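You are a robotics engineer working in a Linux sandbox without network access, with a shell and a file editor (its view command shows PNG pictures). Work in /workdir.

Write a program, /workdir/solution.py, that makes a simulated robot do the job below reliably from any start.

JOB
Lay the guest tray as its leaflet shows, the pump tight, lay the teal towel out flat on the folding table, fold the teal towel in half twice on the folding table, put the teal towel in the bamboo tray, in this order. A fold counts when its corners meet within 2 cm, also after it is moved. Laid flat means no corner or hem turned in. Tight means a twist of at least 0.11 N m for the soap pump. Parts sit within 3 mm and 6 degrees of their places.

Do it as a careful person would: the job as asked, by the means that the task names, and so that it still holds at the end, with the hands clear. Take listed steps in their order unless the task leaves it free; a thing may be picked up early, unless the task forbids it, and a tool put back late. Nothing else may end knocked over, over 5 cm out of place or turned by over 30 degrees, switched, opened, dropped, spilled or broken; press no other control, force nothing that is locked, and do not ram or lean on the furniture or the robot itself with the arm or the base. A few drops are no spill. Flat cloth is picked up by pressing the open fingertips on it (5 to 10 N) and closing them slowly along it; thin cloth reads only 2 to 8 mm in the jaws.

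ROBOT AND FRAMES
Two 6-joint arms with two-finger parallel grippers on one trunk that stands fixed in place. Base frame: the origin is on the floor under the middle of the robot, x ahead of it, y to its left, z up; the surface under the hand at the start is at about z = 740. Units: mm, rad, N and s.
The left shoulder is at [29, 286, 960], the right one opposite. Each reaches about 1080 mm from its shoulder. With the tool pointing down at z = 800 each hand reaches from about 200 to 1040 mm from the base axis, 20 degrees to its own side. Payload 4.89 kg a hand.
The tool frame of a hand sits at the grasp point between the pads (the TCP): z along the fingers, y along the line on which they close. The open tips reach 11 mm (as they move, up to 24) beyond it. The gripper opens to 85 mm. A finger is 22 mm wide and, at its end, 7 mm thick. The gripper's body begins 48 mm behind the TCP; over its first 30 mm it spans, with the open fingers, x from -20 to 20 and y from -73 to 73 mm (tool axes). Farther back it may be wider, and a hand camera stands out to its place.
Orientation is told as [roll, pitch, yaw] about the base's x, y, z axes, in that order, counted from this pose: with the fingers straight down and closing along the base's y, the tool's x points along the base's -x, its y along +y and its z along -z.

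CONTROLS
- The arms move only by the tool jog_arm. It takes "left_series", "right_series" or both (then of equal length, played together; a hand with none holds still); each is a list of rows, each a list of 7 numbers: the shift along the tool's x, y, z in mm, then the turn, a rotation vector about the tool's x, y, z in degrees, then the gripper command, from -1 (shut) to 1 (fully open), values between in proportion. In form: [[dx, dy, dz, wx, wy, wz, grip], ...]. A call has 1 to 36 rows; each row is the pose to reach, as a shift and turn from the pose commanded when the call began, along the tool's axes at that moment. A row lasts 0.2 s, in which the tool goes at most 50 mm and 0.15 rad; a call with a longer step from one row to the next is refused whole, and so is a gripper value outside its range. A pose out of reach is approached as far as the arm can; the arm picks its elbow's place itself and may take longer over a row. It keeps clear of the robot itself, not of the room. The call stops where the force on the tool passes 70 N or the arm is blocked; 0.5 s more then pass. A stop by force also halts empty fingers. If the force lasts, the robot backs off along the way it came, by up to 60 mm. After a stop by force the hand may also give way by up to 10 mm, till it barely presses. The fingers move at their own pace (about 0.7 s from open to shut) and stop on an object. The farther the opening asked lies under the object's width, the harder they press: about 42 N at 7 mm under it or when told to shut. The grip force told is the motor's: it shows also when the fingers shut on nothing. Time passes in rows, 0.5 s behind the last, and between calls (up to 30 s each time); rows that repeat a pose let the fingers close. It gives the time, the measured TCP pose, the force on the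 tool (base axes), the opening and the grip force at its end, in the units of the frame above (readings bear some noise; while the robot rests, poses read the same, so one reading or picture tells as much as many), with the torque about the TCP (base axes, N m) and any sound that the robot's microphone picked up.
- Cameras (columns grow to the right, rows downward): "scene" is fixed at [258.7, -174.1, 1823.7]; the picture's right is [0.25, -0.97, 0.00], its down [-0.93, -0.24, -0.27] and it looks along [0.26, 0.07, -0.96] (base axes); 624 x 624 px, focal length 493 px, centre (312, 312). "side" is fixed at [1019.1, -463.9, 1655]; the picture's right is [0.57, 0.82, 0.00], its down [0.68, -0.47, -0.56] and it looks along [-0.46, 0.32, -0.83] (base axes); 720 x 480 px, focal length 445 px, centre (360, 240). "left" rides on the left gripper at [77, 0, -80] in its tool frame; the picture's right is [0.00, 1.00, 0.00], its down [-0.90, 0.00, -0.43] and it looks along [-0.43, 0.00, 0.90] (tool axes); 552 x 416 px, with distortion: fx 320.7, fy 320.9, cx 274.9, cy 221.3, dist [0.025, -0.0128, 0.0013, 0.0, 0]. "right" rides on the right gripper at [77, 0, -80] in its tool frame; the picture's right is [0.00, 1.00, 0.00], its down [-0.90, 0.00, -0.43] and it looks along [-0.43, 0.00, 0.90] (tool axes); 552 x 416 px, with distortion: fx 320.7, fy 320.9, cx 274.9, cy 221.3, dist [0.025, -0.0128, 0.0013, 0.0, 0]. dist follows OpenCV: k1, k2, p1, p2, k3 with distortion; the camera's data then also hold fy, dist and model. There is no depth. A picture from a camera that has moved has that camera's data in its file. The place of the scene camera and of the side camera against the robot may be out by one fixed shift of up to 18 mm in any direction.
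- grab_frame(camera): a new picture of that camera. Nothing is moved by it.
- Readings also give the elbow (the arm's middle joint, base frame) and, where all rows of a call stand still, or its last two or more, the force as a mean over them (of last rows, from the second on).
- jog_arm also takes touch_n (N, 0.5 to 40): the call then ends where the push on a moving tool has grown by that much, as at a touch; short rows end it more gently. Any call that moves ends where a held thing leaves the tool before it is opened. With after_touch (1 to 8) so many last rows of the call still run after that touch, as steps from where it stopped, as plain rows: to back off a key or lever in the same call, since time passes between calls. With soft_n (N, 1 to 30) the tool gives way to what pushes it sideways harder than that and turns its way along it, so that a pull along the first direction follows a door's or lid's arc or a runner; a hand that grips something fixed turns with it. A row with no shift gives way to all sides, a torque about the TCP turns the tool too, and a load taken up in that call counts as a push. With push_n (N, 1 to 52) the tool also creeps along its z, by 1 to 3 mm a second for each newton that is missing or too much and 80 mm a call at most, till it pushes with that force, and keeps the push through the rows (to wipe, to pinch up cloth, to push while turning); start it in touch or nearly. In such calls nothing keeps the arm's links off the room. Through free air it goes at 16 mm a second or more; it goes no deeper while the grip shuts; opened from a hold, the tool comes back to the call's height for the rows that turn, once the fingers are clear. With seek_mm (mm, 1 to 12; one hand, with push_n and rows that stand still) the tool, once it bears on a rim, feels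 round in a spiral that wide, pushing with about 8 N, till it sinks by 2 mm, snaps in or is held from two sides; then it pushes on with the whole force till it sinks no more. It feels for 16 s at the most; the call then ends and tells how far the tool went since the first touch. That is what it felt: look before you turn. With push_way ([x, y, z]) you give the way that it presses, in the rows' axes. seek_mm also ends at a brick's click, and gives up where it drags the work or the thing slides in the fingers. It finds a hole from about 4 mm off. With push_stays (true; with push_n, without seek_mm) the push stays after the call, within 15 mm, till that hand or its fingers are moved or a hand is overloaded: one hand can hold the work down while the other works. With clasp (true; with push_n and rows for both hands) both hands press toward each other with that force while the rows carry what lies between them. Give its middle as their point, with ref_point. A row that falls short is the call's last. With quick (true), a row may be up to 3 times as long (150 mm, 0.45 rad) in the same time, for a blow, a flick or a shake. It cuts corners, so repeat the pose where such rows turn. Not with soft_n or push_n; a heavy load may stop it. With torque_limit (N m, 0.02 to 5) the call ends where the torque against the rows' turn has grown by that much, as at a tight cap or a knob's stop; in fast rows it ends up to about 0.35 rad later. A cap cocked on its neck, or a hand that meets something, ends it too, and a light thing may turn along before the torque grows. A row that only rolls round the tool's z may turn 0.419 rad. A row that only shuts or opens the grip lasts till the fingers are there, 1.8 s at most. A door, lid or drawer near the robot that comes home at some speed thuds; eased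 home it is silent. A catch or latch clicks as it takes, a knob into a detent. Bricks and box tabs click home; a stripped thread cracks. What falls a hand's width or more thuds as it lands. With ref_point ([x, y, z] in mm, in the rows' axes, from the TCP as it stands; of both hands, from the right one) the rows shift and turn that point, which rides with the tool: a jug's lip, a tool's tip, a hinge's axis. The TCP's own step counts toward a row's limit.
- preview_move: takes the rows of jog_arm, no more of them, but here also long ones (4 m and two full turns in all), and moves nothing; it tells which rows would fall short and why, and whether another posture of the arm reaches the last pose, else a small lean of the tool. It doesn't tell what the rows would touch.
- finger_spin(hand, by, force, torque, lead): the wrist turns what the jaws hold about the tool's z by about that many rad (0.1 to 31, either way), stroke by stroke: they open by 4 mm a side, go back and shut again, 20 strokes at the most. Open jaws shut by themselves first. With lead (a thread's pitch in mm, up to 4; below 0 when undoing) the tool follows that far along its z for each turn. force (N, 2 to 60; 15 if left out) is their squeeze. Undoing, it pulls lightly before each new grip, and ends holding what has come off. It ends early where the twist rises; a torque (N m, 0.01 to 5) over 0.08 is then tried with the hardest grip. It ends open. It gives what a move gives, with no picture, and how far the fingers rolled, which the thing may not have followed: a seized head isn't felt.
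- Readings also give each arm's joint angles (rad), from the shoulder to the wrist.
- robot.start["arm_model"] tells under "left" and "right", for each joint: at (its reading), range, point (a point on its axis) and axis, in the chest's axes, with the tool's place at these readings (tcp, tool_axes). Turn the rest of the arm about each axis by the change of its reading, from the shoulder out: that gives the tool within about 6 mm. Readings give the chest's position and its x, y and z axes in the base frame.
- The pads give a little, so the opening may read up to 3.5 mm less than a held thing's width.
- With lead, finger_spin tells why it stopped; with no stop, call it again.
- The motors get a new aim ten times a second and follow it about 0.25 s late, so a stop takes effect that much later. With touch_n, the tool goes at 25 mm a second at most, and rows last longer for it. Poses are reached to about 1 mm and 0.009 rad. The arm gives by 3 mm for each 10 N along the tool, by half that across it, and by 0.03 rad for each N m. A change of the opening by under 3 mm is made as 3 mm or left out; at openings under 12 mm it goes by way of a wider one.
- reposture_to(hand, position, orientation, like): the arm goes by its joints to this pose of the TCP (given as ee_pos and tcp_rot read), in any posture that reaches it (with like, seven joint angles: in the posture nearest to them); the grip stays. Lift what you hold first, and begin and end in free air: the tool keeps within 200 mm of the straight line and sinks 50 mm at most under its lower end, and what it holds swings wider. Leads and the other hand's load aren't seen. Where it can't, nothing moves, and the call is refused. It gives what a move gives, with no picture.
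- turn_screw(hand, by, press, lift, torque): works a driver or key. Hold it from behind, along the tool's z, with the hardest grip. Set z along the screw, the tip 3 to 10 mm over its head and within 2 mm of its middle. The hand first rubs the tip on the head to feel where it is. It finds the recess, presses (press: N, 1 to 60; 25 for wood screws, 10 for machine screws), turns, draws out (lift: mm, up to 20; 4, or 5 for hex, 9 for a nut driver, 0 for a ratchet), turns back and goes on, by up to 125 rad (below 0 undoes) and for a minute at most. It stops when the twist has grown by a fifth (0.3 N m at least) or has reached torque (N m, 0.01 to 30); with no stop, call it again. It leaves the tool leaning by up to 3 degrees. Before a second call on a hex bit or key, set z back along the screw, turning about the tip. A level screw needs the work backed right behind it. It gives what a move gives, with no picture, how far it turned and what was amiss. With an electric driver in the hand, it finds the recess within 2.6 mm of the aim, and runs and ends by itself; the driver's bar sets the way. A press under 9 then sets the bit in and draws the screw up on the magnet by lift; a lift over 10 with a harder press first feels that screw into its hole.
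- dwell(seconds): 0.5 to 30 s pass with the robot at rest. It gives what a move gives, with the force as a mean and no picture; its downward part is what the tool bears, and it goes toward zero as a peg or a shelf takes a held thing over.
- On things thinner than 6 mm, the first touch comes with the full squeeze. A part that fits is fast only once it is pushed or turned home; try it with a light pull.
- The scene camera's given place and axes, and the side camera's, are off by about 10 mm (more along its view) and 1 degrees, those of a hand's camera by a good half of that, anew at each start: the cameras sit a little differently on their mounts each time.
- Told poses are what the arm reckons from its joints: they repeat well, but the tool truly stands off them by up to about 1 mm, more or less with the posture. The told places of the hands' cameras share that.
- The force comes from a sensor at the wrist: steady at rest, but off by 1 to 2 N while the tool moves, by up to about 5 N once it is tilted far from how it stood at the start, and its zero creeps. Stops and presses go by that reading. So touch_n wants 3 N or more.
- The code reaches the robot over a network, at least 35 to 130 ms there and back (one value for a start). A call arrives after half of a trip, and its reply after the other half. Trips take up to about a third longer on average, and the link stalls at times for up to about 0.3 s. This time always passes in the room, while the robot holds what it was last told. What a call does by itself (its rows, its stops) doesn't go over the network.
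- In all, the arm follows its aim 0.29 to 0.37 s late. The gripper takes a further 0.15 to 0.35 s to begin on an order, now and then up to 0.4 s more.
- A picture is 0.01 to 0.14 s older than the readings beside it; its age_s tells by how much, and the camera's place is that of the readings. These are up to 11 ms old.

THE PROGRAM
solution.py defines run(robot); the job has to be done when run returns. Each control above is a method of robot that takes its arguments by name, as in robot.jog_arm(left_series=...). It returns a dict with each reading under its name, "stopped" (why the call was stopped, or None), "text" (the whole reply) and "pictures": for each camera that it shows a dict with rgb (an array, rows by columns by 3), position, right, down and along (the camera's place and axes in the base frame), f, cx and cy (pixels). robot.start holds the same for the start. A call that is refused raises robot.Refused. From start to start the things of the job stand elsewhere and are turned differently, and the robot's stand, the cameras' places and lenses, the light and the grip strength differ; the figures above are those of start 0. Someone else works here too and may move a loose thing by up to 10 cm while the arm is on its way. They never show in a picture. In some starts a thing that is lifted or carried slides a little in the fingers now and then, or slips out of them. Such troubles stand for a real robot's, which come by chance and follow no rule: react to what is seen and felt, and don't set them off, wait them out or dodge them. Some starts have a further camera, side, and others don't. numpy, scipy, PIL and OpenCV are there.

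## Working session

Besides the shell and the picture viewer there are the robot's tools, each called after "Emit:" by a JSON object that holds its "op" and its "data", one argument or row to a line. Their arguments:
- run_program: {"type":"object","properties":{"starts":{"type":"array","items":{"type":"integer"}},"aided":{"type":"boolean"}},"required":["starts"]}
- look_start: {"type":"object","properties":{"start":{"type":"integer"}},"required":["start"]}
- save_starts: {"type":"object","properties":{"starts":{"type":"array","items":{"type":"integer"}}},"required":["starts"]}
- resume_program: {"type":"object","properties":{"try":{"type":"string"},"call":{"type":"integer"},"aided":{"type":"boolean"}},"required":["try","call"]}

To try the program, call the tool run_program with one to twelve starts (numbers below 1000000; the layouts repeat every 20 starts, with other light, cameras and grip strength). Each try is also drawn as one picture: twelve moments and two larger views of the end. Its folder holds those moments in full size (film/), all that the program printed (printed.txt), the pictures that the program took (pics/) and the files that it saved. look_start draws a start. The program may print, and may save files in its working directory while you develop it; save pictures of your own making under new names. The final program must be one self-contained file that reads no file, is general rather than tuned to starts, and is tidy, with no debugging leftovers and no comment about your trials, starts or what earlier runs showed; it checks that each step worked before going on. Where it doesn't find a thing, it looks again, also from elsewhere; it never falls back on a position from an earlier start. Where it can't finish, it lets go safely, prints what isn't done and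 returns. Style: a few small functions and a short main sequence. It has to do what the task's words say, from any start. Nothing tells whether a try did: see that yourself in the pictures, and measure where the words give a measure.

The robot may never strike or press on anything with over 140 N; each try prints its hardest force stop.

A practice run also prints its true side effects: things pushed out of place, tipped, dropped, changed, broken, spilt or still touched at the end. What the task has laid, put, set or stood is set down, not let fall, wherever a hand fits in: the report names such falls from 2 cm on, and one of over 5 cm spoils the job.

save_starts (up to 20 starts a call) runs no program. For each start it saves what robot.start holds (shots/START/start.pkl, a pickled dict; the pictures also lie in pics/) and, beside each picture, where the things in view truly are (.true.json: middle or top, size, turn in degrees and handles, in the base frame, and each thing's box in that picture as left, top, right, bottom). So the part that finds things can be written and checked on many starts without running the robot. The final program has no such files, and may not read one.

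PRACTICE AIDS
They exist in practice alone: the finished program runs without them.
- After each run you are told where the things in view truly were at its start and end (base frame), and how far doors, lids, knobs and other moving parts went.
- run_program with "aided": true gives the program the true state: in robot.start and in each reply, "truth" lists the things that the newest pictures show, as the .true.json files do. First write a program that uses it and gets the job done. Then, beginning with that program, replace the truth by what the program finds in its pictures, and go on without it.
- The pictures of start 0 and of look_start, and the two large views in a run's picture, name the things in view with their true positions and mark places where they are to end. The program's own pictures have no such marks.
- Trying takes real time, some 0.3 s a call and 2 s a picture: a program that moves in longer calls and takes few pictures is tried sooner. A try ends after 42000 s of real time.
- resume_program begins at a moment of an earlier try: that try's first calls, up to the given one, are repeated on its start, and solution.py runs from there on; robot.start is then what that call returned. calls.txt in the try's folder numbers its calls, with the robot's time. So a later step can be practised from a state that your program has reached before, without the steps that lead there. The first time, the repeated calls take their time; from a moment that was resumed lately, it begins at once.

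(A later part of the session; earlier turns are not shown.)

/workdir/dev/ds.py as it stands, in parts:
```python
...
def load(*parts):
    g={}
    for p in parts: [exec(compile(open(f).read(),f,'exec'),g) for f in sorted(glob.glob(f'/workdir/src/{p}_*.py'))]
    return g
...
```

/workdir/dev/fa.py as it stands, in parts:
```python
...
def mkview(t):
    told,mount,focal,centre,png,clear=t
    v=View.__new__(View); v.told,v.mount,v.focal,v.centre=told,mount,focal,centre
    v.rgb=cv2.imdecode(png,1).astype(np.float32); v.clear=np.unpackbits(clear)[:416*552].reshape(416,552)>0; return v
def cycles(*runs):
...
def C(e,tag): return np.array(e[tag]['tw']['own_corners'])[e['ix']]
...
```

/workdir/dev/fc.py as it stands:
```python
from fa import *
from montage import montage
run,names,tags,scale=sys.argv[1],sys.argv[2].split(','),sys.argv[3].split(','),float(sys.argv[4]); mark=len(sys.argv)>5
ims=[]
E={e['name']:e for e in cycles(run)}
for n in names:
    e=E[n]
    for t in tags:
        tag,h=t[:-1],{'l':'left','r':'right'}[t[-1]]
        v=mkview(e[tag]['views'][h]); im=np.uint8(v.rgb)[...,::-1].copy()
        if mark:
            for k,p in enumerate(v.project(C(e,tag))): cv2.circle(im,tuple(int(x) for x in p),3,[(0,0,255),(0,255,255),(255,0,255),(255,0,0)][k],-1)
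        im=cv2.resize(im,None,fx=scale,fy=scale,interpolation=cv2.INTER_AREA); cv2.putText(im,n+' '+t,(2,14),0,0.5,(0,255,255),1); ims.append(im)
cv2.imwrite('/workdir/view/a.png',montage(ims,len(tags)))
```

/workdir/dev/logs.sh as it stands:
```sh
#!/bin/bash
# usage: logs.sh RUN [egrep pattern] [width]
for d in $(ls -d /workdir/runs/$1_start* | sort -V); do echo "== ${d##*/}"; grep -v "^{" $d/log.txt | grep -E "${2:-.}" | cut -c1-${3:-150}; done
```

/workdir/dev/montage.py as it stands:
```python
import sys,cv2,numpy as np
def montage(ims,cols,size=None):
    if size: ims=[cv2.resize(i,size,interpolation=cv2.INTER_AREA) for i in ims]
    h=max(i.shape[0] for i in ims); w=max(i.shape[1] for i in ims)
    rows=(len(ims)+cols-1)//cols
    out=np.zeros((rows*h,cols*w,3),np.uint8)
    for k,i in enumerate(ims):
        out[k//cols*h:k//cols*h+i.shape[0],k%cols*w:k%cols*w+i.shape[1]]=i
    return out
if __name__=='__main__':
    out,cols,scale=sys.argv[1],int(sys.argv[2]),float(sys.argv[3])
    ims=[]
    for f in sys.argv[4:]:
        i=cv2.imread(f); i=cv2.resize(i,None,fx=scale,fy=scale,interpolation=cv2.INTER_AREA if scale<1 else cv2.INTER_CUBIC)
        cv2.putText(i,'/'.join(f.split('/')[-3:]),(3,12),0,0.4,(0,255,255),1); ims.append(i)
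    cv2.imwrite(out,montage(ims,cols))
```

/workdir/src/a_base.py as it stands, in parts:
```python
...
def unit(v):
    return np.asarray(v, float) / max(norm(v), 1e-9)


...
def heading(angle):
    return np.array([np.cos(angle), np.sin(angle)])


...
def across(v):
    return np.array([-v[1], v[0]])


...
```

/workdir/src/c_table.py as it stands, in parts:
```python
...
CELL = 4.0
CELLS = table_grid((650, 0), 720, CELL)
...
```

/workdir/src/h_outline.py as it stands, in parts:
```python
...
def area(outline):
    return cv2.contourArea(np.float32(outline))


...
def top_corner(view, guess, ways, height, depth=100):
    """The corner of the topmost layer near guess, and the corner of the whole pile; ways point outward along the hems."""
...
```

View /workdir/view/a.png

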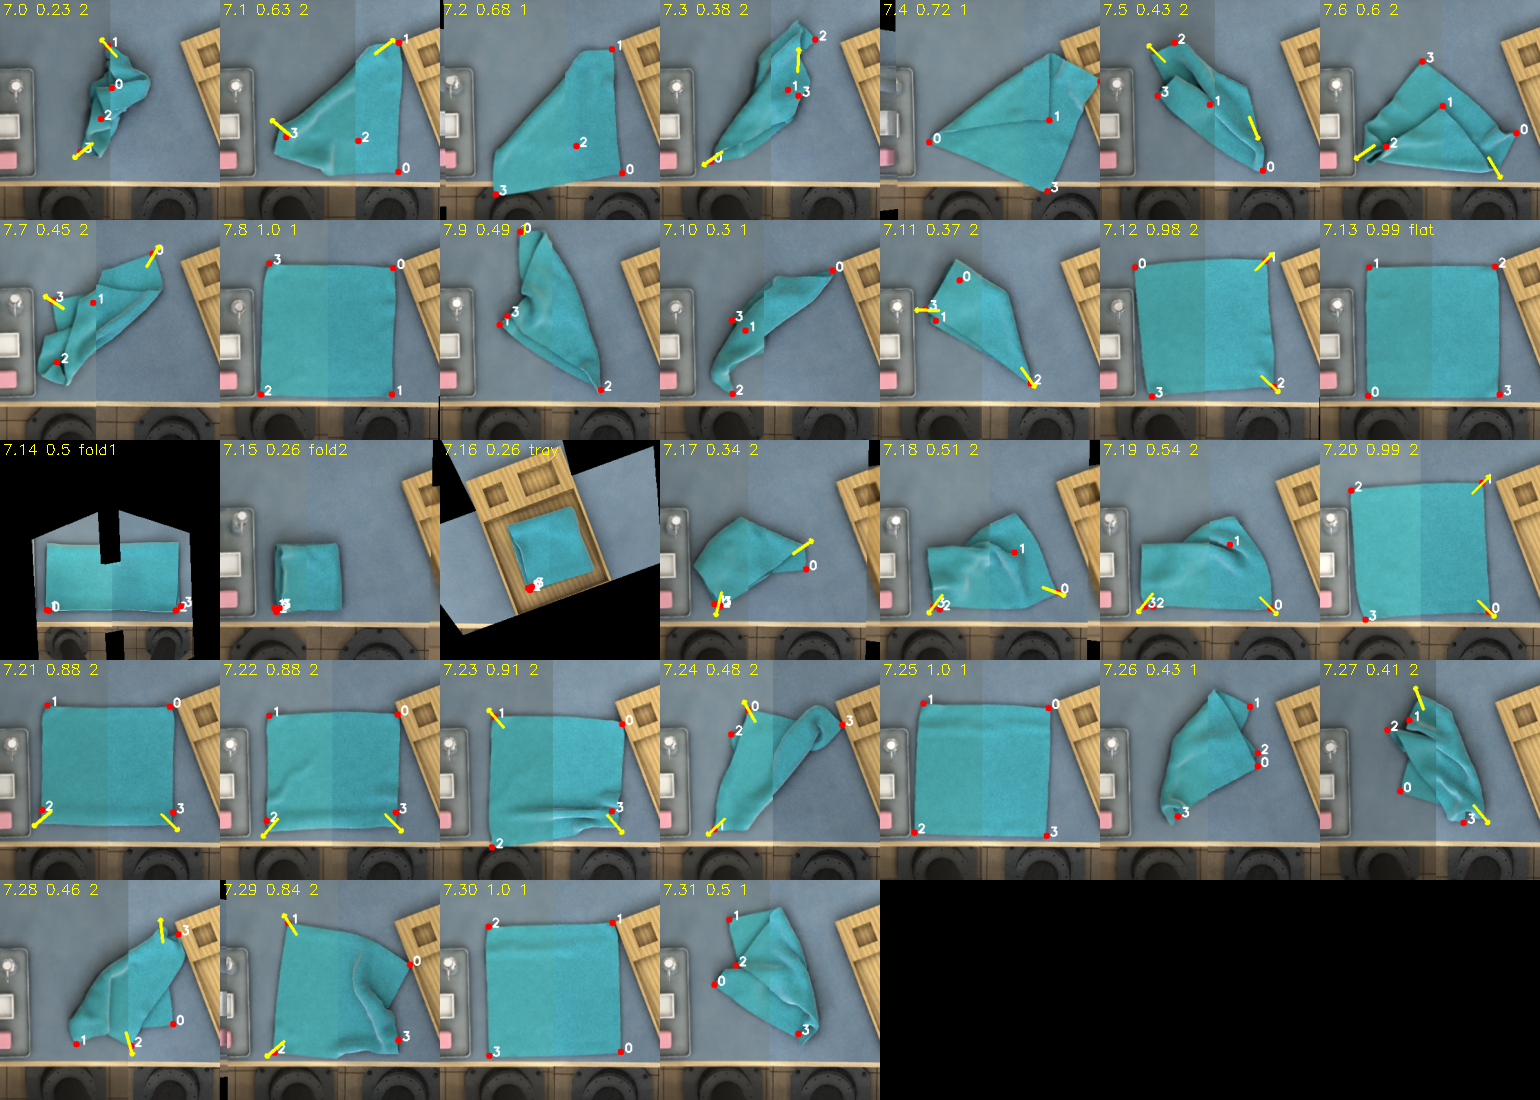

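```bash
cd /workdir/dev; cat > fi.py <<'EOF'
from fa import *
R=lambda x:np.round(x).astype(int).tolist()
for e in cycles(*sys.argv[1:]):
    if 'fold1' not in e: continue
    w=e['1C']['way']; F=np.c_[w,-across(w)]
    s=e['name'].ljust(5); c=C(e,'fold1')[:,:2]
    for h,k,l in (('right',1,0),('left',2,3)):
        s+=f" {h[0]} off{R((c[k]-c[l])@F)}"
        g=e['1B']['grips'][h]; s+=f" grip{R((g-C(e,'flat')[k,:2])@F)} w{e['1B']['width'][h]:.1f}"
        for t in ('1B','1C','1D'):
            d=C(e,t)[k]-e[t]['pos'][h]; s+=f" {t[1]}{R([d[:2]@w,d[2]])}"
        s+=f" low{R((c[l]-e['fold1']['lower'][h])@F)} |"
    print(s)
EOF
python3 fi.py 034
```

```text
1.0   r off[3, 12] grip[16, 19] w5.2 B[-2, -21] C[-8, -19] D[32, -33] low[-3, 3] | l off[-1, 9] grip[14, -26] w4.4 B[-1, 4] C[2, 4] D[25, -42] low[0, 1] |
1.1   r off[13, 17] grip[19, 18] w5.2 B[-1, -22] C[-9, -22] D[27, -10] low[-2, -3] | l off[-9, 20] grip[15, -26] w4.8 B[-1, -20] C[-7, -19] D[19, -30] low[1, -1] |
1.2   r off[5, 11] grip[17, 20] w6.4 B[-2, -19] C[-7, -18] D[31, -17] low[4, 5] | l off[-2, 16] grip[14, -26] w4.8 B[-1, -19] C[-7, -19] D[25, -33] low[0, -3] |
3.0   r off[-4, 6] grip[13, 22] w4.0 B[-1, -22] C[-7, -20] D[27, -28] low[-1, 2] | l off[-1, 2] grip[14, -20] w4.4 B[-1, -22] C[-8, -20] D[25, -30] low[-2, 5] |
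3.1   r off[3, 7] grip[13, 24] w4.4 B[-1, -19] C[-7, -17] D[30, -19] low[4, 3] | l off[-3, 13] grip[15, -22] w4.4 B[-2, -20] C[-8, -19] D[24, -34] low[0, 0] |
3.2   r off[6, 11] grip[12, 24] w4.0 B[0, -1] C[0, 1] D[31, -14] low[0, -5] | l off[-5, 11] grip[15, -22] w4.4 B[-1, -18] C[-6, -18] D[24, -32] low[2, 0] |
5.0   r off[5, 9] grip[15, 26] w4.0 B[-1, -11] C[-4, -10] D[28, -18] low[-1, 0] | l off[0, 2] grip[19, -18] w4.9 B[-2, -19] C[-7, -18] D[26, -34] low[-1, 1] |
5.1   r off[0, 0] grip[14, 24] w4.9 B[-2, -17] C[-6, -16] D[30, -34] low[-2, 5] | l off[0, 7] grip[17, -20] w4.9 B[-1, -22] C[-8, -21] D[28, -34] low[2, 2] |
5.2   r off[1, 7] grip[15, 24] w4.9 B[-2, -16] C[-7, -15] D[32, -32] low[-1, 2] | l off[-1, 8] grip[13, -21] w4.9 B[-1, -21] C[-7, -20] D[26, -35] low[0, 2] |
6.0   r off[3, 14] grip[15, 18] w7.3 B[-2, 1] C[0, 2] D[32, -40] low[-4, 1] | l off[-1, 8] grip[12, -22] w4.8 B[-1, -18] C[-8, -16] D[26, -35] low[-1, 2] |
6.1   r off[1, 6] grip[16, 23] w4.5 B[-2, -18] C[-7, -20] D[31, -32] low[-3, 0] | l off[-3, 13] grip[14, -24] w4.5 B[-2, -21] C[-8, -18] D[25, -33] low[1, 0] |
6.2   r off[5, 7] grip[13, 22] w4.5 B[-2, -4] C[-3, -3] D[35, -41] low[-2, 0] | l off[-2, 13] grip[12, -24] w4.5 B[-2, -20] C[-8, -19] D[28, -35] low[1, 3] |
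6.3   r off[7, 10] grip[17, 22] w4.8 B[-5, -14] C[-6, -12] D[30, -18] low[-2, 0] | l off[-2, 15] grip[12, -23] w4.5 B[-1, -17] C[-7, -18] D[26, -38] low[0, 0] |
7.0   r off[9, 11] grip[16, 22] w4.8 B[-1, -16] C[-6, -15] D[30, -15] low[4, 0] | l off[-1, 5] grip[15, -18] w6.8 B[-1, 4] C[1, 3] D[25, -44] low[-1, 1] |
8.0   r off[0, 15] grip[16, 23] w4.3 B[0, -13] C[-4, -12] D[30, -41] low[-3, 3] | l off[-7, 8] grip[14, -20] w4.0 B[-1, -16] C[-6, -15] D[23, -32] low[3, 1] |
8.1   r off[0, 6] grip[16, 24] w4.8 B[-2, -15] C[-7, -14] D[31, -33] low[-1, 2] | l off[1, 10] grip[14, -22] w4.3 B[-1, -18] C[-7, -16] D[27, -36] low[-1, -1] |
8.2   r off[3, 9] grip[15, 22] w4.3 B[-1, -22] C[-7, -20] D[33, -38] low[-2, 4] | l off[-3, 6] grip[15, -20] w3.1 B[0, 8] C[2, 7] D[24, -44] low[0, 0] |
11.0  r off[3, 6] grip[13, 25] w4.9 B[-1, -7] C[-2, -6] D[33, -40] low[-2, 4] | l off[-2, 6] grip[15, -21] w8.8 B[-2, -19] C[-8, -17] D[28, -30] low[3, 1] |
11.1  r off[17, 9] grip[13, 25] w3.6 B[0, 2] C[2, 3] D[35, -5] low[-1, 1] | l off[-7, 3] grip[16, -19] w4.9 B[-1, -21] C[-6, -19] D[19, -28] low[-1, 6] |
11.2  r off[-1, 12] grip[18, 20] w3.6 B[-1, -6] C[-3, -5] D[24, -20] low[0, 2] | l off[8, 6] grip[18, -18] w4.9 B[-1, -20] C[-6, -19] D[29, -24] low[0, 0] |
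12.0  r off[1, 11] grip[14, 24] w4.0 B[-1, -13] C[-5, -12] D[23, -15] low[0, 4] | l off[3, 4] grip[16, -21] w4.4 B[-2, -21] C[-9, -19] D[27, -35] low[-3, 1] |
12.1  r off[7, 9] grip[14, 23] w4.4 B[-2, -20] C[-8, -18] D[31, -23] low[0, 1] | l off[-2, 7] grip[15, -21] w4.4 B[-1, -6] C[-3, -5] D[22, -42] low[-2, -1] |
12.2  r off[3, 9] grip[16, 23] w4.4 B[-1, -16] C[-5, -14] D[20, -15] low[0, 2] | l off[6, 5] grip[16, -20] w4.4 B[-1, -15] C[-6, -14] D[31, -32] low[-3, 3] |
13.0  r off[20, 17] grip[16, 21] w3.5 B[1, 3] C[1, 2] D[35, -1] low[0, 0] | l off[-1, 9] grip[15, -21] w4.8 B[-2, -19] C[-7, -18] D[26, -34] low[0, 0] |
13.1  r off[1, 8] grip[14, 23] w4.8 B[0, -7] C[-2, -6] D[33, -40] low[-1, 2] | l off[-2, 12] grip[12, -22] w4.5 B[-1, -22] C[-7, -20] D[25, -33] low[-1, -1] |
13.2  r off[-5, 9] grip[16, 23] w4.8 B[-2, -21] C[-7, -19] D[26, -29] low[-1, 1] | l off[8, -2] grip[16, -18] w4.5 B[-1, 0] C[-1, 1] D[32, -15] low[1, 2] |
16.0  r off[-7, 2] grip[14, 26] w4.4 B[-1, -21] C[-7, -18] D[25, -27] low[0, 3] | l off[-2, 9] grip[19, -19] w4.4 B[-2, -20] C[-8, -18] D[26, -37] low[0, 0] |
16.1  r off[17, 11] grip[15, 23] w4.0 B[-1, 8] C[1, 7] D[32, 1] low[-1, 2] | l off[-1, 4] grip[18, -18] w5.2 B[0, -7] C[-2, -6] D[26, -41] low[-1, 1] |
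17.0  r off[27, 14] grip[15, 21] w4.2 B[-4, -2] C[-4, 2] D[37, 0] low[-3, 3] | l off[2, 3] grip[15, -21] w4.2 B[-1, -18] C[-6, -16] D[27, -31] low[-2, 1] |
17.1  r off[24, 15] grip[17, 21] w4.6 B[-2, -3] C[-3, 0] D[35, -1] low[-1, 3] | l off[-4, 11] grip[18, -17] w4.2 B[-2, -15] C[-6, -15] D[22, -31] low[-1, 1] |
19.0  r off[7, 11] grip[16, 21] w4.1 B[-2, -20] C[-9, -18] D[29, -19] low[-2, 1] | l off[2, 8] grip[16, -22] w6.8 B[-1, -22] C[-8, -21] D[28, -33] low[-1, -2] |
19.1  r off[8, 8] grip[17, 22] w4.4 B[-1, -22] C[-7, -20] D[29, -24] low[-2, 3] | l off[-1, 13] grip[14, -23] w4.4 B[-1, -21] C[-7, -20] D[26, -37] low[0, -3] |
19.2  r off[1, 6] grip[12, 22] w6.8 B[1, -12] C[-4, -11] D[34, -38] low[0, 2] | l off[-3, 5] grip[14, -22] w2.7 B[0, 2] C[0, 2] D[21, -36] low[-3, 2] |
```

```bash
cd /workdir/dev; python3 plot.py 034 17 190; ./logs.sh 034 "stretch|pinched|trouble" 130 | sed -n '/start17$/,/start19$/p' | sed 's/np.float64//g' | head -36
```

```text
22
== 034_start17
  72.7 pinched [((770.3), 6.5), ((771.3), 6.5)]
  86.2 stretched 375.51 [5.7, 6.1]
 122.3 pinched [((771.7), 7.2), ((767.4), 3.4)]
 131.8 stretched 285.3 [6.1, 3.4]
 165.8 pinched [((767.4), 4.2), ((767.4), 4.9)]
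 177.0 stretched 272.81 [4.2, 4.6]
 209.5 pinched [((767.2), 4.6), ((766.8), 4.6)]
 243.0 pinched [((779.3), 0.0)]
 243.0 trouble the fingers did not get the cloth
 274.9 pinched [((769.9), 4.2), ((769.9), 6.1)]
 283.4 stretched 267.9 [3.4, 4.6]
 313.2 trouble stopped in row 3 (right hand): the held thing left the tool; the commanded pose is now the measured one
 336.9 pinched [((769.9), 4.9), ((769.9), 4.6)]
 345.3 stretched 247.3 [4.2, 3.0]
 375.4 pinched [((769.6), 4.9), ((770.1), 4.9)]
 383.7 stretched 264.6 [4.2, 4.6]
 417.7 pinched [((770.0), 7.6)]
 456.3 pinched [((771.5), 4.6), ((769.3), 4.2)]
 468.2 stretched 318.5 [4.6, 3.4]
 504.8 pinched [((772.0), 8.0), ((769.5), 6.1)]
 514.5 stretched 260.9 [7.2, 4.2]
 548.9 pinched [((769.7), 3.4), ((769.1), 4.6)]
 556.7 stretched 253.81 [3.0, 4.2]
 591.2 pinched [((767.4), 3.4), ((773.5), 6.5)]
 600.5 stretched 246.3 [3.0, 5.7]
 632.2 pinched [((772.2), 9.1)]
 672.9 pinched [((769.5), 6.5), ((766.9), 2.7)]
 685.5 stretched 269.81 [4.9, 2.7]
 721.3 pinched [((769.9), 6.8), ((767.1), 6.8)]
 730.5 stretched 295.9 [6.5, 6.1]
 763.0 pinched [((766.8), 4.2), ((767.2), 4.2)]
 772.2 stretched 275.3 [4.2, 3.4]
 805.5 pinched [((767.2), 6.5), ((767.2), 4.6)]
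 839.8 pinched [((768.2), 6.8)]
 882.5 pinched [((773.3), 14.8)]
```

View /workdir/view/a.png

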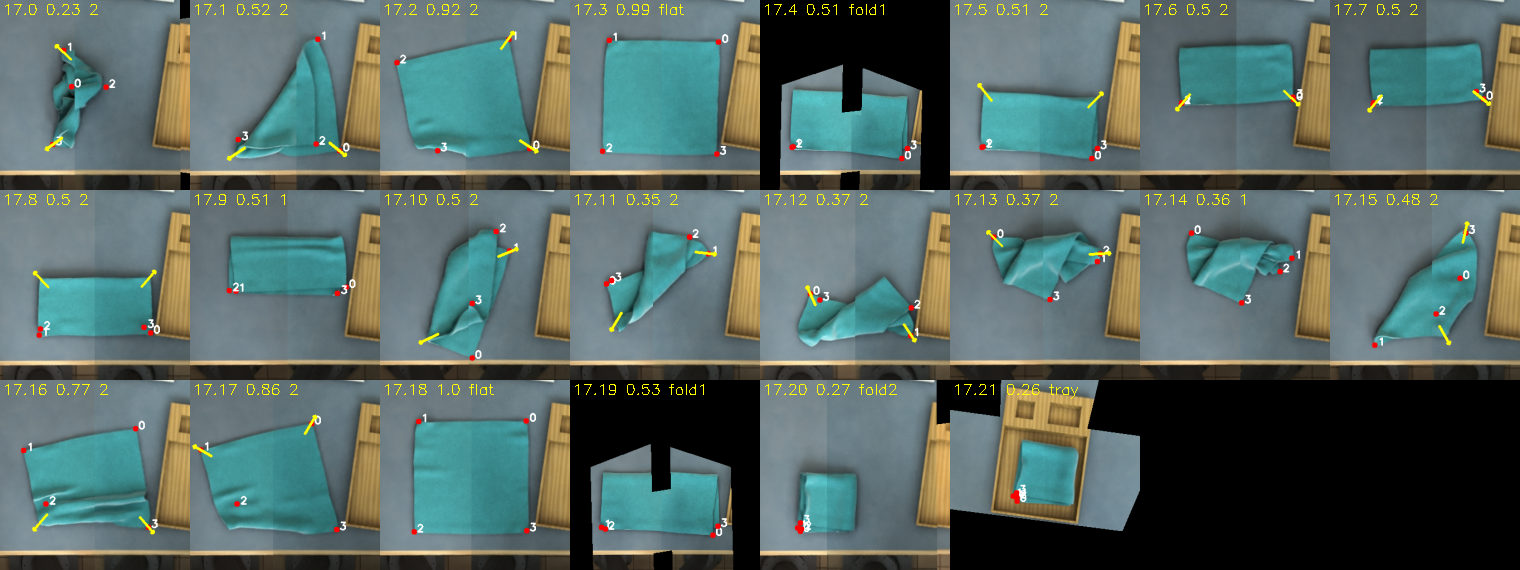

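```bash
cd /workdir/dev; ls ../runs/034_start17 | head -20; cat > fj.py <<'EOF'
from fa import *
E={e['name']:e for e in cycles('034')}
for n,e in E.items():
    s=n.split('.')[0]; free=np.load(f'/workdir/runs/034_start{s}/free.npy')
    lo,up=e['fold1']['lower'],e['fold1']['upper']
    start, end = ((lo[side] + up[side]) / 2 for side in ("right", "left")); way=unit(end-start)
    hem = start - 69 * across(way) + ((lo["right"] - start) @ way) * way
    r=lambda p:ndimage.map_coordinates(free, ((np.array([p]) - CELLS[0, 0]) / CELL).T, order=1)[0]
    print(n,round(r(hem)),np.round(hem),end=' | ')
EOF
python3 fj.py; grep -n "" ../runs/034_start17/calls.txt | awk '$0 ~ / 23[5-9]\.| 24[0-4]\./' | cut -c1-260
```

```text
calls.txt
data.pkl
film
film.png
free.npy
log.txt
pics
printed.txt
shots.pkl
solution.py
1.0 29 [ 551. -103.] | 1.1 36 [539. -96.] | 1.2 41 [547. -91.] | 3.0 113 [ 467. -244.] | 3.1 132 [ 486. -250.] | 3.2 101 [ 455. -267.] | 5.0 89 [ 427. -218.] | 5.1 97 [ 433. -207.] | 5.2 85 [ 416. -226.] | 6.0 100 [354. -80.] | 6.1 91 [362. -93.] | 6.2 110 [367. -68.] | 6.3 99 [354. -85.] | 7.0 73 [ 504. -116.] | 8.0 101 [ 417. -200.] | 8.1 84 [ 405. -219.] | 8.2 81 [ 422. -219.] | 11.0 90 [ 406. -221.] | 11.1 81 [ 387. -223.] | 11.2 74 [ 409. -236.] | 12.0 112 [514. -86.] | 12.1 91 [493. -88.] | 12.2 110 [514. -92.] | 13.0 74 [ 528. -141.] | 13.1 45 [ 548. -183.] | 13.2 31 [ 557. -197.] | 16.0 140 [ 446. -187.] | 16.1 122 [ 428. -199.] | 17.0 109 [ 415. -211.] | 17.1 118 [ 424. -212.] | 19.0 79 [439. -25.] | 19.1 56 [472. -44.] | 19.2 47 [454. -55.] | 101:101 238.1 s jog_arm
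102:102 240.4 s jog_arm
103:103 243.0 s jog_arm
104:104 244.2 s jog_arm
```

```bash
cd /workdir/dev; python3 -c "
import numpy as np,cv2,glob
from montage import montage
ims=[]
for d in sorted(glob.glob('/workdir/runs/034_start*')):
    f=np.load(d+'/free.npy'); im=cv2.cvtColor(np.uint8(np.where(f>0,60+f,0).clip(0,255))[::-1,::-1][90:300].copy(),cv2.COLOR_GRAY2BGR)
    cv2.putText(im,d.split('start')[1],(2,14),0,0.5,(0,255,255),1); ims.append(im)
cv2.imwrite('/workdir/view/a.png',montage(ims,4))"
```

```text
(no output)
```

View /workdir/view/a.png

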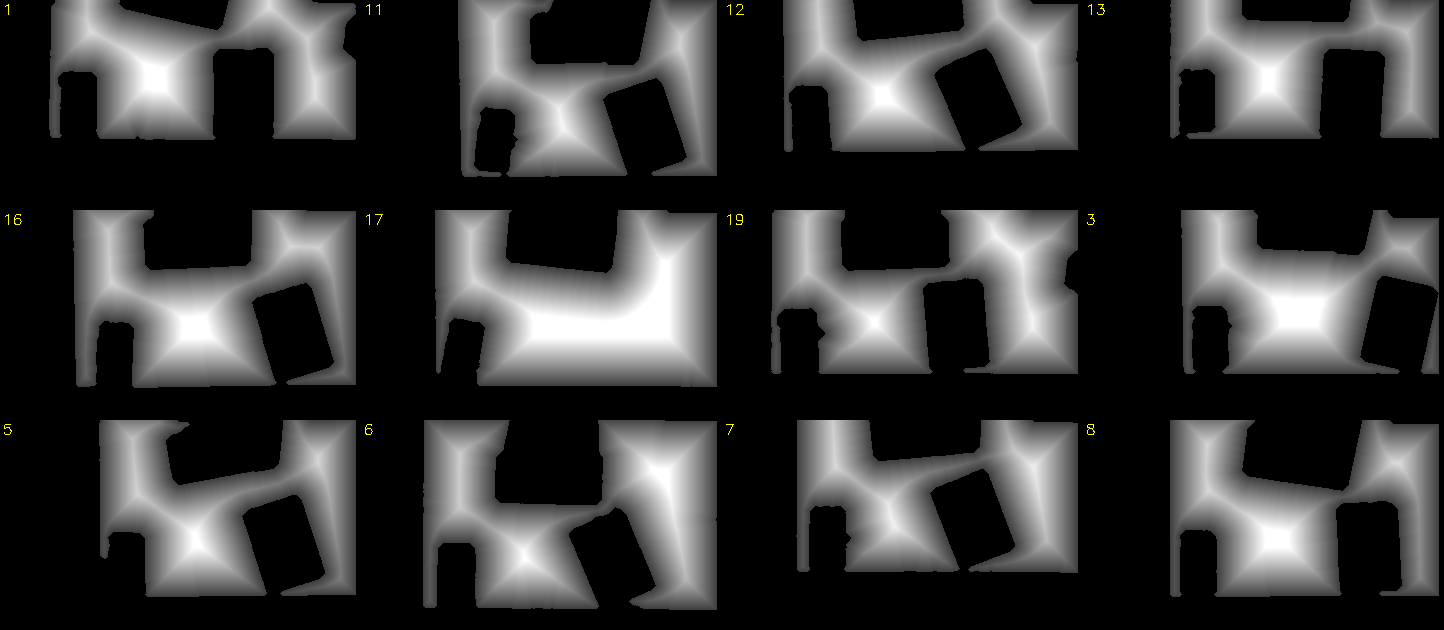

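```bash
cd /workdir/dev; cat > fk.py <<'EOF'
from fa import *
R=lambda x:np.round(x).astype(int).tolist()
sp=lambda c:max(norm(p-q) for p,q in combinations(c,2))
for e in cycles(*sys.argv[1:]):
    if 'tray' not in e: continue
    t=e['3top']['tray']; ways=np.array([-heading(t[3]),across(heading(t[3]))])
    c=C(e,'tray'); o=e['tray']['outline']; guess=o[(o@ways.sum(0)).argmax()]
    v=mkview(e['3top']['views']['right'])
    try: top,pile=top_corner(v,guess,ways,28)
    except Trouble as x: print(e['name'],x); continue
    own=(o-t[:2])@np.c_[heading(t[3]),across(heading(t[3]))]
    cc=c[:,:2]@ways.T
    print(e['name'].ljust(5),'toperr',R((top-c[0,:2])@ways.T),'gap',R((pile-top)@ways.T),'true gap',R(cc.max(0)-cc[0]),'gap2',R(e['fold2']['gap']),'est2 %.0f'%sp(e['fold2']['pile']),'true %.0f'%sp(c[:,:2]),'z',R(c[[3,2,1,0],2]-740),'box',R(own.min(0)),R(own.max(0)),'top',e['tray']['tw']['top_z'], 'area %.2f'%(area(o)/300**2))
EOF
python3 fk.py 034; python3 fc.py 034 1.2,8.1,12.0,16.0,6.0,11.1 3topr,3allr 0.55 m
```

```text
1.0   toperr [2, -3] gap [0, 2] true gap [4, 5] gap2 [-2, 7] est2 10 true 6 z [8, 14, 18, 26] box [-119, -94] [34, 54] top 781.0 area 0.24
1.1   toperr [0, 2] gap [16, 8] true gap [18, 15] gap2 [18, 13] est2 21 true 21 z [10, 17, 21, 35] box [-125, -94] [32, 62] top 785.0 area 0.25
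1.2   toperr [0, -2] gap [0, 13] true gap [4, 15] gap2 [3, 7] est2 14 true 15 z [8, 19, 21, 31] box [-117, -85] [35, 64] top 782.0 area 0.24
3.0   toperr [-1, 2] gap [-2, 8] true gap [1, 10] gap2 [5, 12] est2 24 true 17 z [8, 13, 12, 26] box [-124, -90] [30, 68] top 778.0 area 0.26
3.1   toperr [-1, 2] gap [-2, 11] true gap [0, 14] gap2 [0, 13] est2 15 true 15 z [8, 14, 20, 29] box [-122, -102] [32, 54] top 785.0 area 0.25
3.2   toperr [0, 1] gap [5, 12] true gap [10, 15] gap2 [8, 18] est2 22 true 16 z [8, 17, 26, 37] box [-120, -98] [40, 59] top 780.0 area 0.25
5.0   toperr [0, 1] gap [-2, 9] true gap [2, 12] gap2 [5, 11] est2 19 true 17 z [8, 13, 12, 28] box [-120, -97] [32, 61] top 781.0 area 0.25
5.1   toperr [-1, 0] gap [-1, 13] true gap [0, 16] gap2 [2, 15] est2 18 true 17 z [8, 13, 22, 24] box [-126, -100] [31, 56] top 779.0 area 0.25
5.2   toperr [1, 0] gap [1, 11] true gap [4, 14] gap2 [7, 15] est2 20 true 14 z [8, 15, 23, 30] box [-124, -93] [38, 64] top 777.0 area 0.25
6.0   toperr [2, 1] gap [2, 0] true gap [5, 4] gap2 [0, 6] est2 12 true 5 z [8, 14, 24, 29] box [-123, -100] [45, 55] top 781.0 area 0.25
6.1   toperr [1, -3] gap [1, 17] true gap [5, 16] gap2 [3, 15] est2 16 true 16 z [8, 14, 18, 33] box [-124, -91] [28, 65] top 777.0 area 0.25
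6.2   toperr [1, 0] gap [3, 8] true gap [5, 11] gap2 [4, 12] est2 18 true 11 z [8, 14, 23, 30] box [-120, -96] [42, 61] top 778.0 area 0.25
6.3   toperr [2, 0] gap [5, 6] true gap [9, 10] gap2 [4, 8] est2 13 true 11 z [8, 14, 20, 35] box [-120, -95] [41, 62] top 778.0 area 0.25
7.0   toperr [0, 1] gap [6, 6] true gap [6, 9] gap2 [8, 7] est2 17 true 9 z [8, 13, 17, 37] box [-123, -90] [36, 67] top 779.0 area 0.25
8.0   toperr [1, 0] gap [4, 0] true gap [8, 3] gap2 [4, 4] est2 13 true 9 z [8, 19, 23, 29] box [-121, -90] [40, 58] top 781.0 area 0.25
8.1   toperr [1, 0] gap [0, 17] true gap [0, 22] gap2 [5, 11] est2 15 true 22 z [8, 14, 21, 26] box [-121, -88] [40, 70] top 778.0 area 0.25
8.2   toperr [1, 0] gap [0, 4] true gap [1, 8] gap2 [0, 9] est2 11 true 8 z [8, 13, 19, 25] box [-117, -92] [45, 62] top 778.0 area 0.25
11.0  toperr [1, 0] gap [6, 22] true gap [10, 25] gap2 [11, 23] est2 28 true 27 z [8, 20, 22, 26] box [-122, -93] [38, 64] top 781.0 area 0.26
11.1  toperr [1, -1] gap [22, 16] true gap [24, 20] gap2 [22, 17] est2 25 true 31 z [8, 23, 28, 29] box [-120, -90] [31, 64] top 795.0 area 0.24
11.2  toperr [1, 1] gap [2, 11] true gap [5, 15] gap2 [4, 7] est2 12 true 15 z [11, 13, 19, 28] box [-121, -88] [36, 62] top 782.0 area 0.24
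12.0  toperr [2, 0] gap [-2, 19] true gap [3, 23] gap2 [4, 5] est2 18 true 23 z [9, 14, 20, 30] box [-118, -89] [34, 63] top 781.0 area 0.24
12.1  toperr [-1, -3] gap [13, 15] true gap [6, 16] gap2 [7, 9] est2 13 true 16 z [8, 13, 20, 39] box [-122, -103] [53, 65] top 780.0 area 0.24
12.2  toperr [1, 10] gap [3, 0] true gap [8, 10] gap2 [10, 10] est2 22 true 18 z [8, 14, 10, 27] box [-121, -92] [36, 66] top 781.0 area 0.26
13.0  toperr [1, -1] gap [15, 5] true gap [19, 7] gap2 [17, 4] est2 20 true 19 z [8, 17, 22, 28] box [-128, -101] [30, 50] top 778.0 area 0.25
13.1  toperr [1, 1] gap [-2, 11] true gap [1, 14] gap2 [1, 11] est2 12 true 15 z [11, 17, 23, 27] box [-118, -93] [37, 61] top 778.0 area 0.25
13.2  toperr [0, 2] gap [-2, 14] true gap [0, 15] gap2 [-1, 10] est2 22 true 21 z [9, 14, 12, 25] box [-131, -101] [33, 69] top 780.0 area 0.26
16.0  toperr [-4, 1] gap [3, 20] true gap [0, 22] gap2 [0, 12] est2 24 true 23 z [9, 15, 21, 27] box [-139, -101] [35, 71] top 778.0 area 0.26
16.1  toperr [2, 0] gap [10, 9] true gap [12, 12] gap2 [14, 12] est2 19 true 14 z [8, 13, 20, 31] box [-122, -94] [34, 61] top 784.0 area 0.24
17.1  toperr [2, -3] gap [17, 9] true gap [22, 8] gap2 [20, 8] est2 23 true 22 z [8, 24, 23, 26] box [-125, -93] [31, 62] top 777.0 area 0.25
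19.0  toperr [0, 0] gap [6, 8] true gap [7, 12] gap2 [7, 9] est2 12 true 12 z [8, 16, 20, 29] box [-119, -95] [46, 67] top 779.0 area 0.25
19.1  toperr [1, 0] gap [3, 5] true gap [7, 8] gap2 [3, 7] est2 12 true 11 z [8, 13, 18, 27] box [-119, -101] [43, 55] top 781.0 area 0.25
19.2  toperr [1, 1] gap [-1, 11] true gap [1, 16] gap2 [2, 12] est2 15 true 17 z [12, 17, 23, 27] box [-120, -92] [37, 63] top 782.0 area 0.25
```

View /workdir/view/a.png

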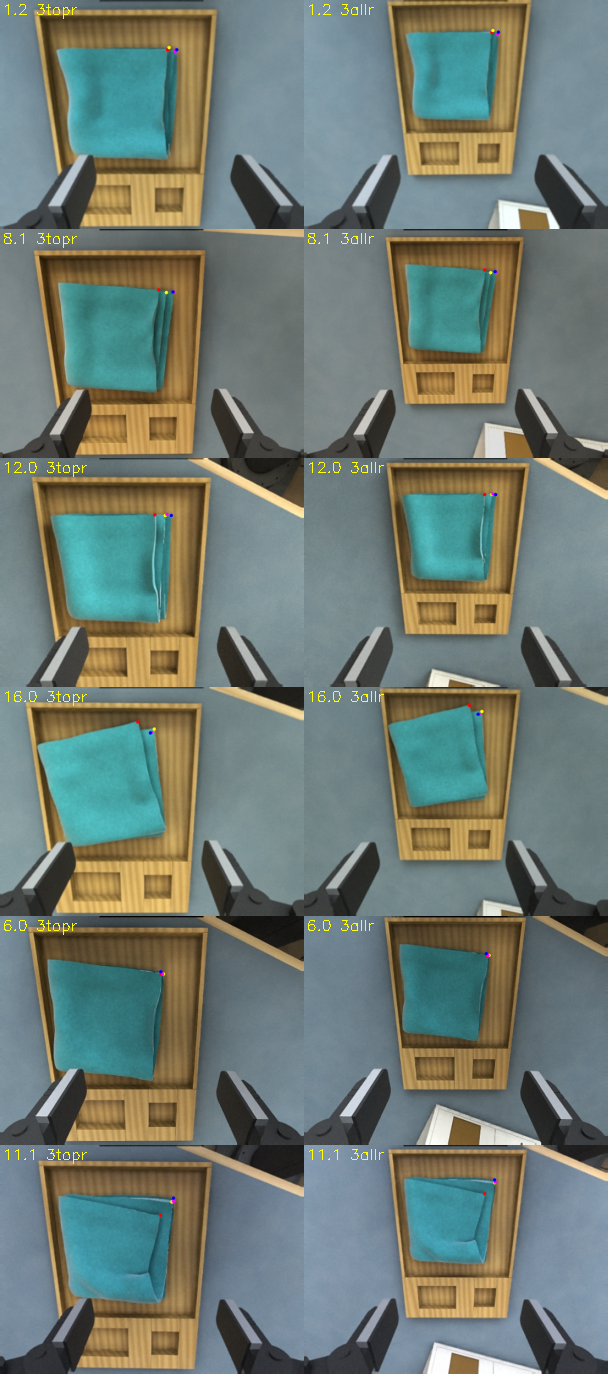

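```bash
cd /workdir/dev; cat > fl.py <<'EOF'
from fa import *
A=[];B=[];Rr=[]
for e in cycles(*sys.argv[1:]):
    if 'tray' not in e: continue
    w=e['2B']['way']; F=np.c_[across(w),w]; c=C(e,'fold2')[:,:2]; A.append((c[[3,2,1,0]]-c[3])@F)
    c=C(e,'tray')[:,:2]; t=e['3top']['tray']; F=np.c_[-heading(t[3]),across(heading(t[3]))]; B.append((c[[3,2,1,0]]-c[3])@F)
A,B=np.array(A),np.array(B)
print('mean',A.mean(0).round(1).tolist(),B.mean(0).round(1).tolist()); print('sd',A.std(0).round(1).tolist(),B.std(0).round(1).tolist())
def sp(X): return norm(X[:,:,None]-X[:,None],axis=-1).max((1,2))
res=[]
for dx,dy,sh,r in product(range(-4,6,1),range(-4,9,1),range(-4,5,2),range(-6,3,2)):
    d=np.array([[0,0],[0,sh],[dx+r/2,dy-sh/2],[dx-r/2,dy+sh/2]])
    m=np.maximum(sp(A+d),sp(B+d)); res.append((np.mean(1/(1+np.exp((m-16.5)/1.5))),dx,dy,sh,r,m.mean()))
res.sort(reverse=True); print(np.round(res[:6],2)); print([np.round(r,2) for r in res if r[1:5]==(0,0,0,0)])
EOF
python3 fl.py 034
```

```text
mean [[0.0, 0.0], [-0.2, 7.8], [-1.7, 7.8], [-6.3, -2.1]] [[0.0, 0.0], [-0.8, 2.8], [-1.4, 3.3], [-3.7, -6.4]]
sd [[0.0, 0.0], [3.5, 4.0], [4.7, 5.8], [6.3, 6.2]] [[0.0, 0.0], [3.3, 5.3], [4.8, 7.4], [6.8, 8.2]]
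[[ 0.5   1.    1.    2.    0.   16.95]
 [ 0.5   1.    1.    2.   -2.   16.91]
 [ 0.5   2.    1.    2.   -2.   16.86]
 [ 0.5   2.    1.    2.   -4.   16.88]
 [ 0.5   2.    1.    2.    0.   16.92]
 [ 0.5   3.    2.    2.   -4.   16.71]]
[array([ 0.47,  0.  ,  0.  ,  0.  ,  0.  , 17.43])]
```

```bash
cd /workdir/dev; cat e1.py; ./logs.sh 019 "trouble|on bottle|True|met" 140 | head -90
```

```text
def run(robot):
    rig=Rig(robot); N=('bamboo tray','square soap bottle','soap pump','soap dish','guest soap')
    try:
        attempt(rig,survey,tries=2)

        attempt(rig,lay_part,BOTTLE_PART,tries=3)
        attempt(rig,mount_pump,tries=3)
        attempt(rig,lay_part,DISH_PART,tries=3)
        attempt(rig,lay_part,SOAP_PART,tries=3)
        note('DONE')
    except (Trouble,robot.Refused) as t: note('FAILED',t)
== 019_start41
 174.6 lying grip 58 True 14.34
 310.9 stroke 725.19 [-0.67, 0.43, -0.6] 0.19 True
 331.7 on bottle [-0.44, -0.84, 27.0] -49.44 0.56
 523.7 stroke 719.58 [-0.96, 0.39, -0.4] 0.18 True
 544.5 on bottle [0.16, -0.33, 27.0] -25.01 0.56
 726.1 stroke 719.29 [-0.48, 0.33, -0.2] 0.19 True
 746.8 on bottle [0.63, 0.16, 27.0] -38.08 0.55
== 019_start43
 179.7 lying grip 58 True 4.57
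 407.1 stroke 751.95 [-0.52, 0.78, -0.7] 0.17 True
 428.9 on bottle [0.25, 0.87, 27.0] -28.95 0.54
 626.1 stroke 718.26 [-0.69, -0.36, -1.4] 0.19 True
 647.7 on bottle [0.72, 0.23, 27.0] -40.95 0.58
 852.0 stroke 726.97 [-0.08, -0.18, -1.1] 0.19 True
 873.4 on bottle [0.01, 0.4, 27.0] -55.17 0.55
== 019_start45
 302.2 stroke 731.9 [-0.73, 0.01, -0.7] 0.17 True
 324.5 on bottle [0.07, 0.65, 27.0] -24.76 0.5
 518.3 stroke 727.6 [-0.5, 0.46, 0.0] 0.18 True
 540.7 on bottle [-0.41, 0.74, 27.0] -63.74 0.53
 739.6 stroke 721.98 [-0.74, -0.23, -0.9] 0.16 True
 762.0 on bottle [1.22, -0.3, 27.0] -42.32 0.5
== 019_start49
 157.4 lying grip 58 True 13.4
 169.2 trouble mount_pump the arm does not get there
 476.4 stroke 728.17 [-0.62, -0.06, -0.7] 0.19 True
 497.6 on bottle [-0.04, 0.85, 27.0] -55.47 0.55
 693.2 stroke 738.31 [0.85, -0.42, -0.9] 0.19 True
 714.9 on bottle [0.31, 0.48, 27.0] -16.54 0.56
 913.9 stroke 737.63 [0.11, -0.1, -1.1] 0.37 True
 935.8 on bottle [0.14, 0.5, 27.0] -62.89 0.56
== 019_start50
  74.9 trouble lay_part stopped in row 3 (left hand): the held thing left the tool; the commanded pose is now the measured one
 383.0 stroke 718.43 [-0.86, 0.45, -0.6] 0.19 True
 405.0 on bottle [-0.59, 0.31, 27.0] -13.35 0.46
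 594.2 stroke 729.83 [-0.44, 0.11, -0.5] 0.22 True
 616.0 on bottle [-0.69, 0.86, 27.0] -57.41 0.61
 811.8 stroke 719.41 [-0.72, 0.08, -0.6] 0.2 True
 833.6 on bottle [-0.69, 0.23, 27.0] -9.45 0.52
 903.4 trouble lay_part stopped in row 4 (right hand): the held thing left the tool; the commanded pose is now the measured one
 998.2 trouble lay_part the fingers met something on their way down
1042.6 trouble lay_part stopped in row 4 (right hand): the held thing left the tool; the commanded pose is now the measured one
== 019_start52
 262.0 stroke 744.79 [0.41, -0.68, -0.9] 0.18 True
 289.9 on bottle [-0.78, 0.44, 27.0] -10.94 0.53
 479.7 stroke 724.22 [0.89, -0.33, -1.0] 0.18 True
 501.4 on bottle [-0.87, 0.13, 27.0] -52.19 0.51
 699.9 stroke 724.16 [0.2, -0.19, 0.3] 0.19 True
 721.7 on bottle [0.12, -0.5, 27.0] -33.36 0.5
== 019_start53
 195.9 lying grip 58 True 5.13
 415.3 stroke 724.51 [0.74, -0.11, -0.4] 0.2 True
 437.4 on bottle [0.6, 0.57, 27.0] -55.31 0.51
 644.8 stroke 730.52 [-0.56, 0.23, -0.6] 0.19 True
 667.6 on bottle [0.54, 0.59, 27.0] -55.55 0.51
 869.1 stroke 721.01 [-0.6, -0.24, -0.2] 0.2 True
 891.3 on bottle [-0.08, -0.09, 27.0] -36.99 0.52
== 019_start55
 272.2 met [-0.28, 0.62, -33.72] [-0.44, 2.59, 1.73]
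 273.6 trouble mount_pump the right hand met something at the pump
 376.4 met [-0.09, -0.19, -33.12] [0.21, -2.68, 1.45]
 377.7 trouble mount_pump the right hand met something at the pump
 628.7 stroke 986.52 [0.14, -1.1, -1.2] 0.2 True
 652.3 on bottle [-0.4, 0.33, 27.0] -101.33 0.56
 786.0 trouble mount_pump the fingers did not close on the thing
== 019_start56
 149.4 lying grip 58 True -5.12
 155.5 lying grip 30 True 1.61
 161.6 lying grip 10 True 7.14
 242.6 trouble mount_pump the arm does not get there
 473.6 stroke 743.13 [-0.52, 0.41, -0.9] 0.2 True
 496.6 on bottle [-0.01, 0.58, 27.0] -55.03 0.59
 690.2 stroke 739.57 [-0.07, 0.24, -0.7] 0.17 True
 713.3 on bottle [-0.09, 0.48, 27.0] -66.24 0.58
 915.2 stroke 728.63 [0.66, -0.24, -1.0] 0.2 True
 937.9 on bottle [-0.17, 0.49, 27.0] -52.32 0.58
== 019_start59
 164.0 lying grip 58 True 5.87
 389.8 stroke 721.07 [0.09, 0.21, -0.7] 0.17 True
 411.5 on bottle [0.03, 0.51, 27.0] 4.58 0.47
```

```bash
cd /workdir/dev; for s in 3 16; do grep -B3 "did not get" ../runs/034_start$s/log.txt | sed 's/np.float64//g' | cut -c1-170; done; python3 plot.py 034 3,16 170
```

```text
 727.3 flat? 4 [286.98, 293.79, 137.0, 295.34] 0.71 52.75 -0.44 34.87
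 727.3 seen 2 open 0.7 top 774.0 sides [287.0, 294.0, 137.0, 295.0] [[404, -157, 746], [678, -268, 743], [561, -14, 748], [560, 100, 743]]
 739.9 pinched [((778.1), 0.0), ((767.2), 4.0)]
 739.9 trouble the fingers did not get the cloth
 749.5 flat? 4 [291.89, 291.57, 142.07, 290.44] 0.72 56.18 -0.46 33.26
 749.5 seen 2 open 0.72 top 773.0 sides [292.0, 292.0, 142.0, 290.0] [[400, -157, 743], [677, -268, 743], [555, -18, 748], [549, 98, 743]]
 762.3 pinched [((771.3), 0.0), ((767.3), 4.0)]
 762.3 trouble the fingers did not get the cloth
 375.4 flat? 2 [40.45, 168.18, 58.73, 159.74] 0.13 0.02 -0.46 0.0
 375.4 seen 1 open 0.18 top 833.0 sides [40.0, 168.0, 59.0, 160.0] [[601, 224, 819], [562, 204, 833], [554, 128, 743], [607, 167, 743]]
 390.6 pinched [((783.4), 0.0)]
 390.6 trouble the fingers did not get the cloth
44
```

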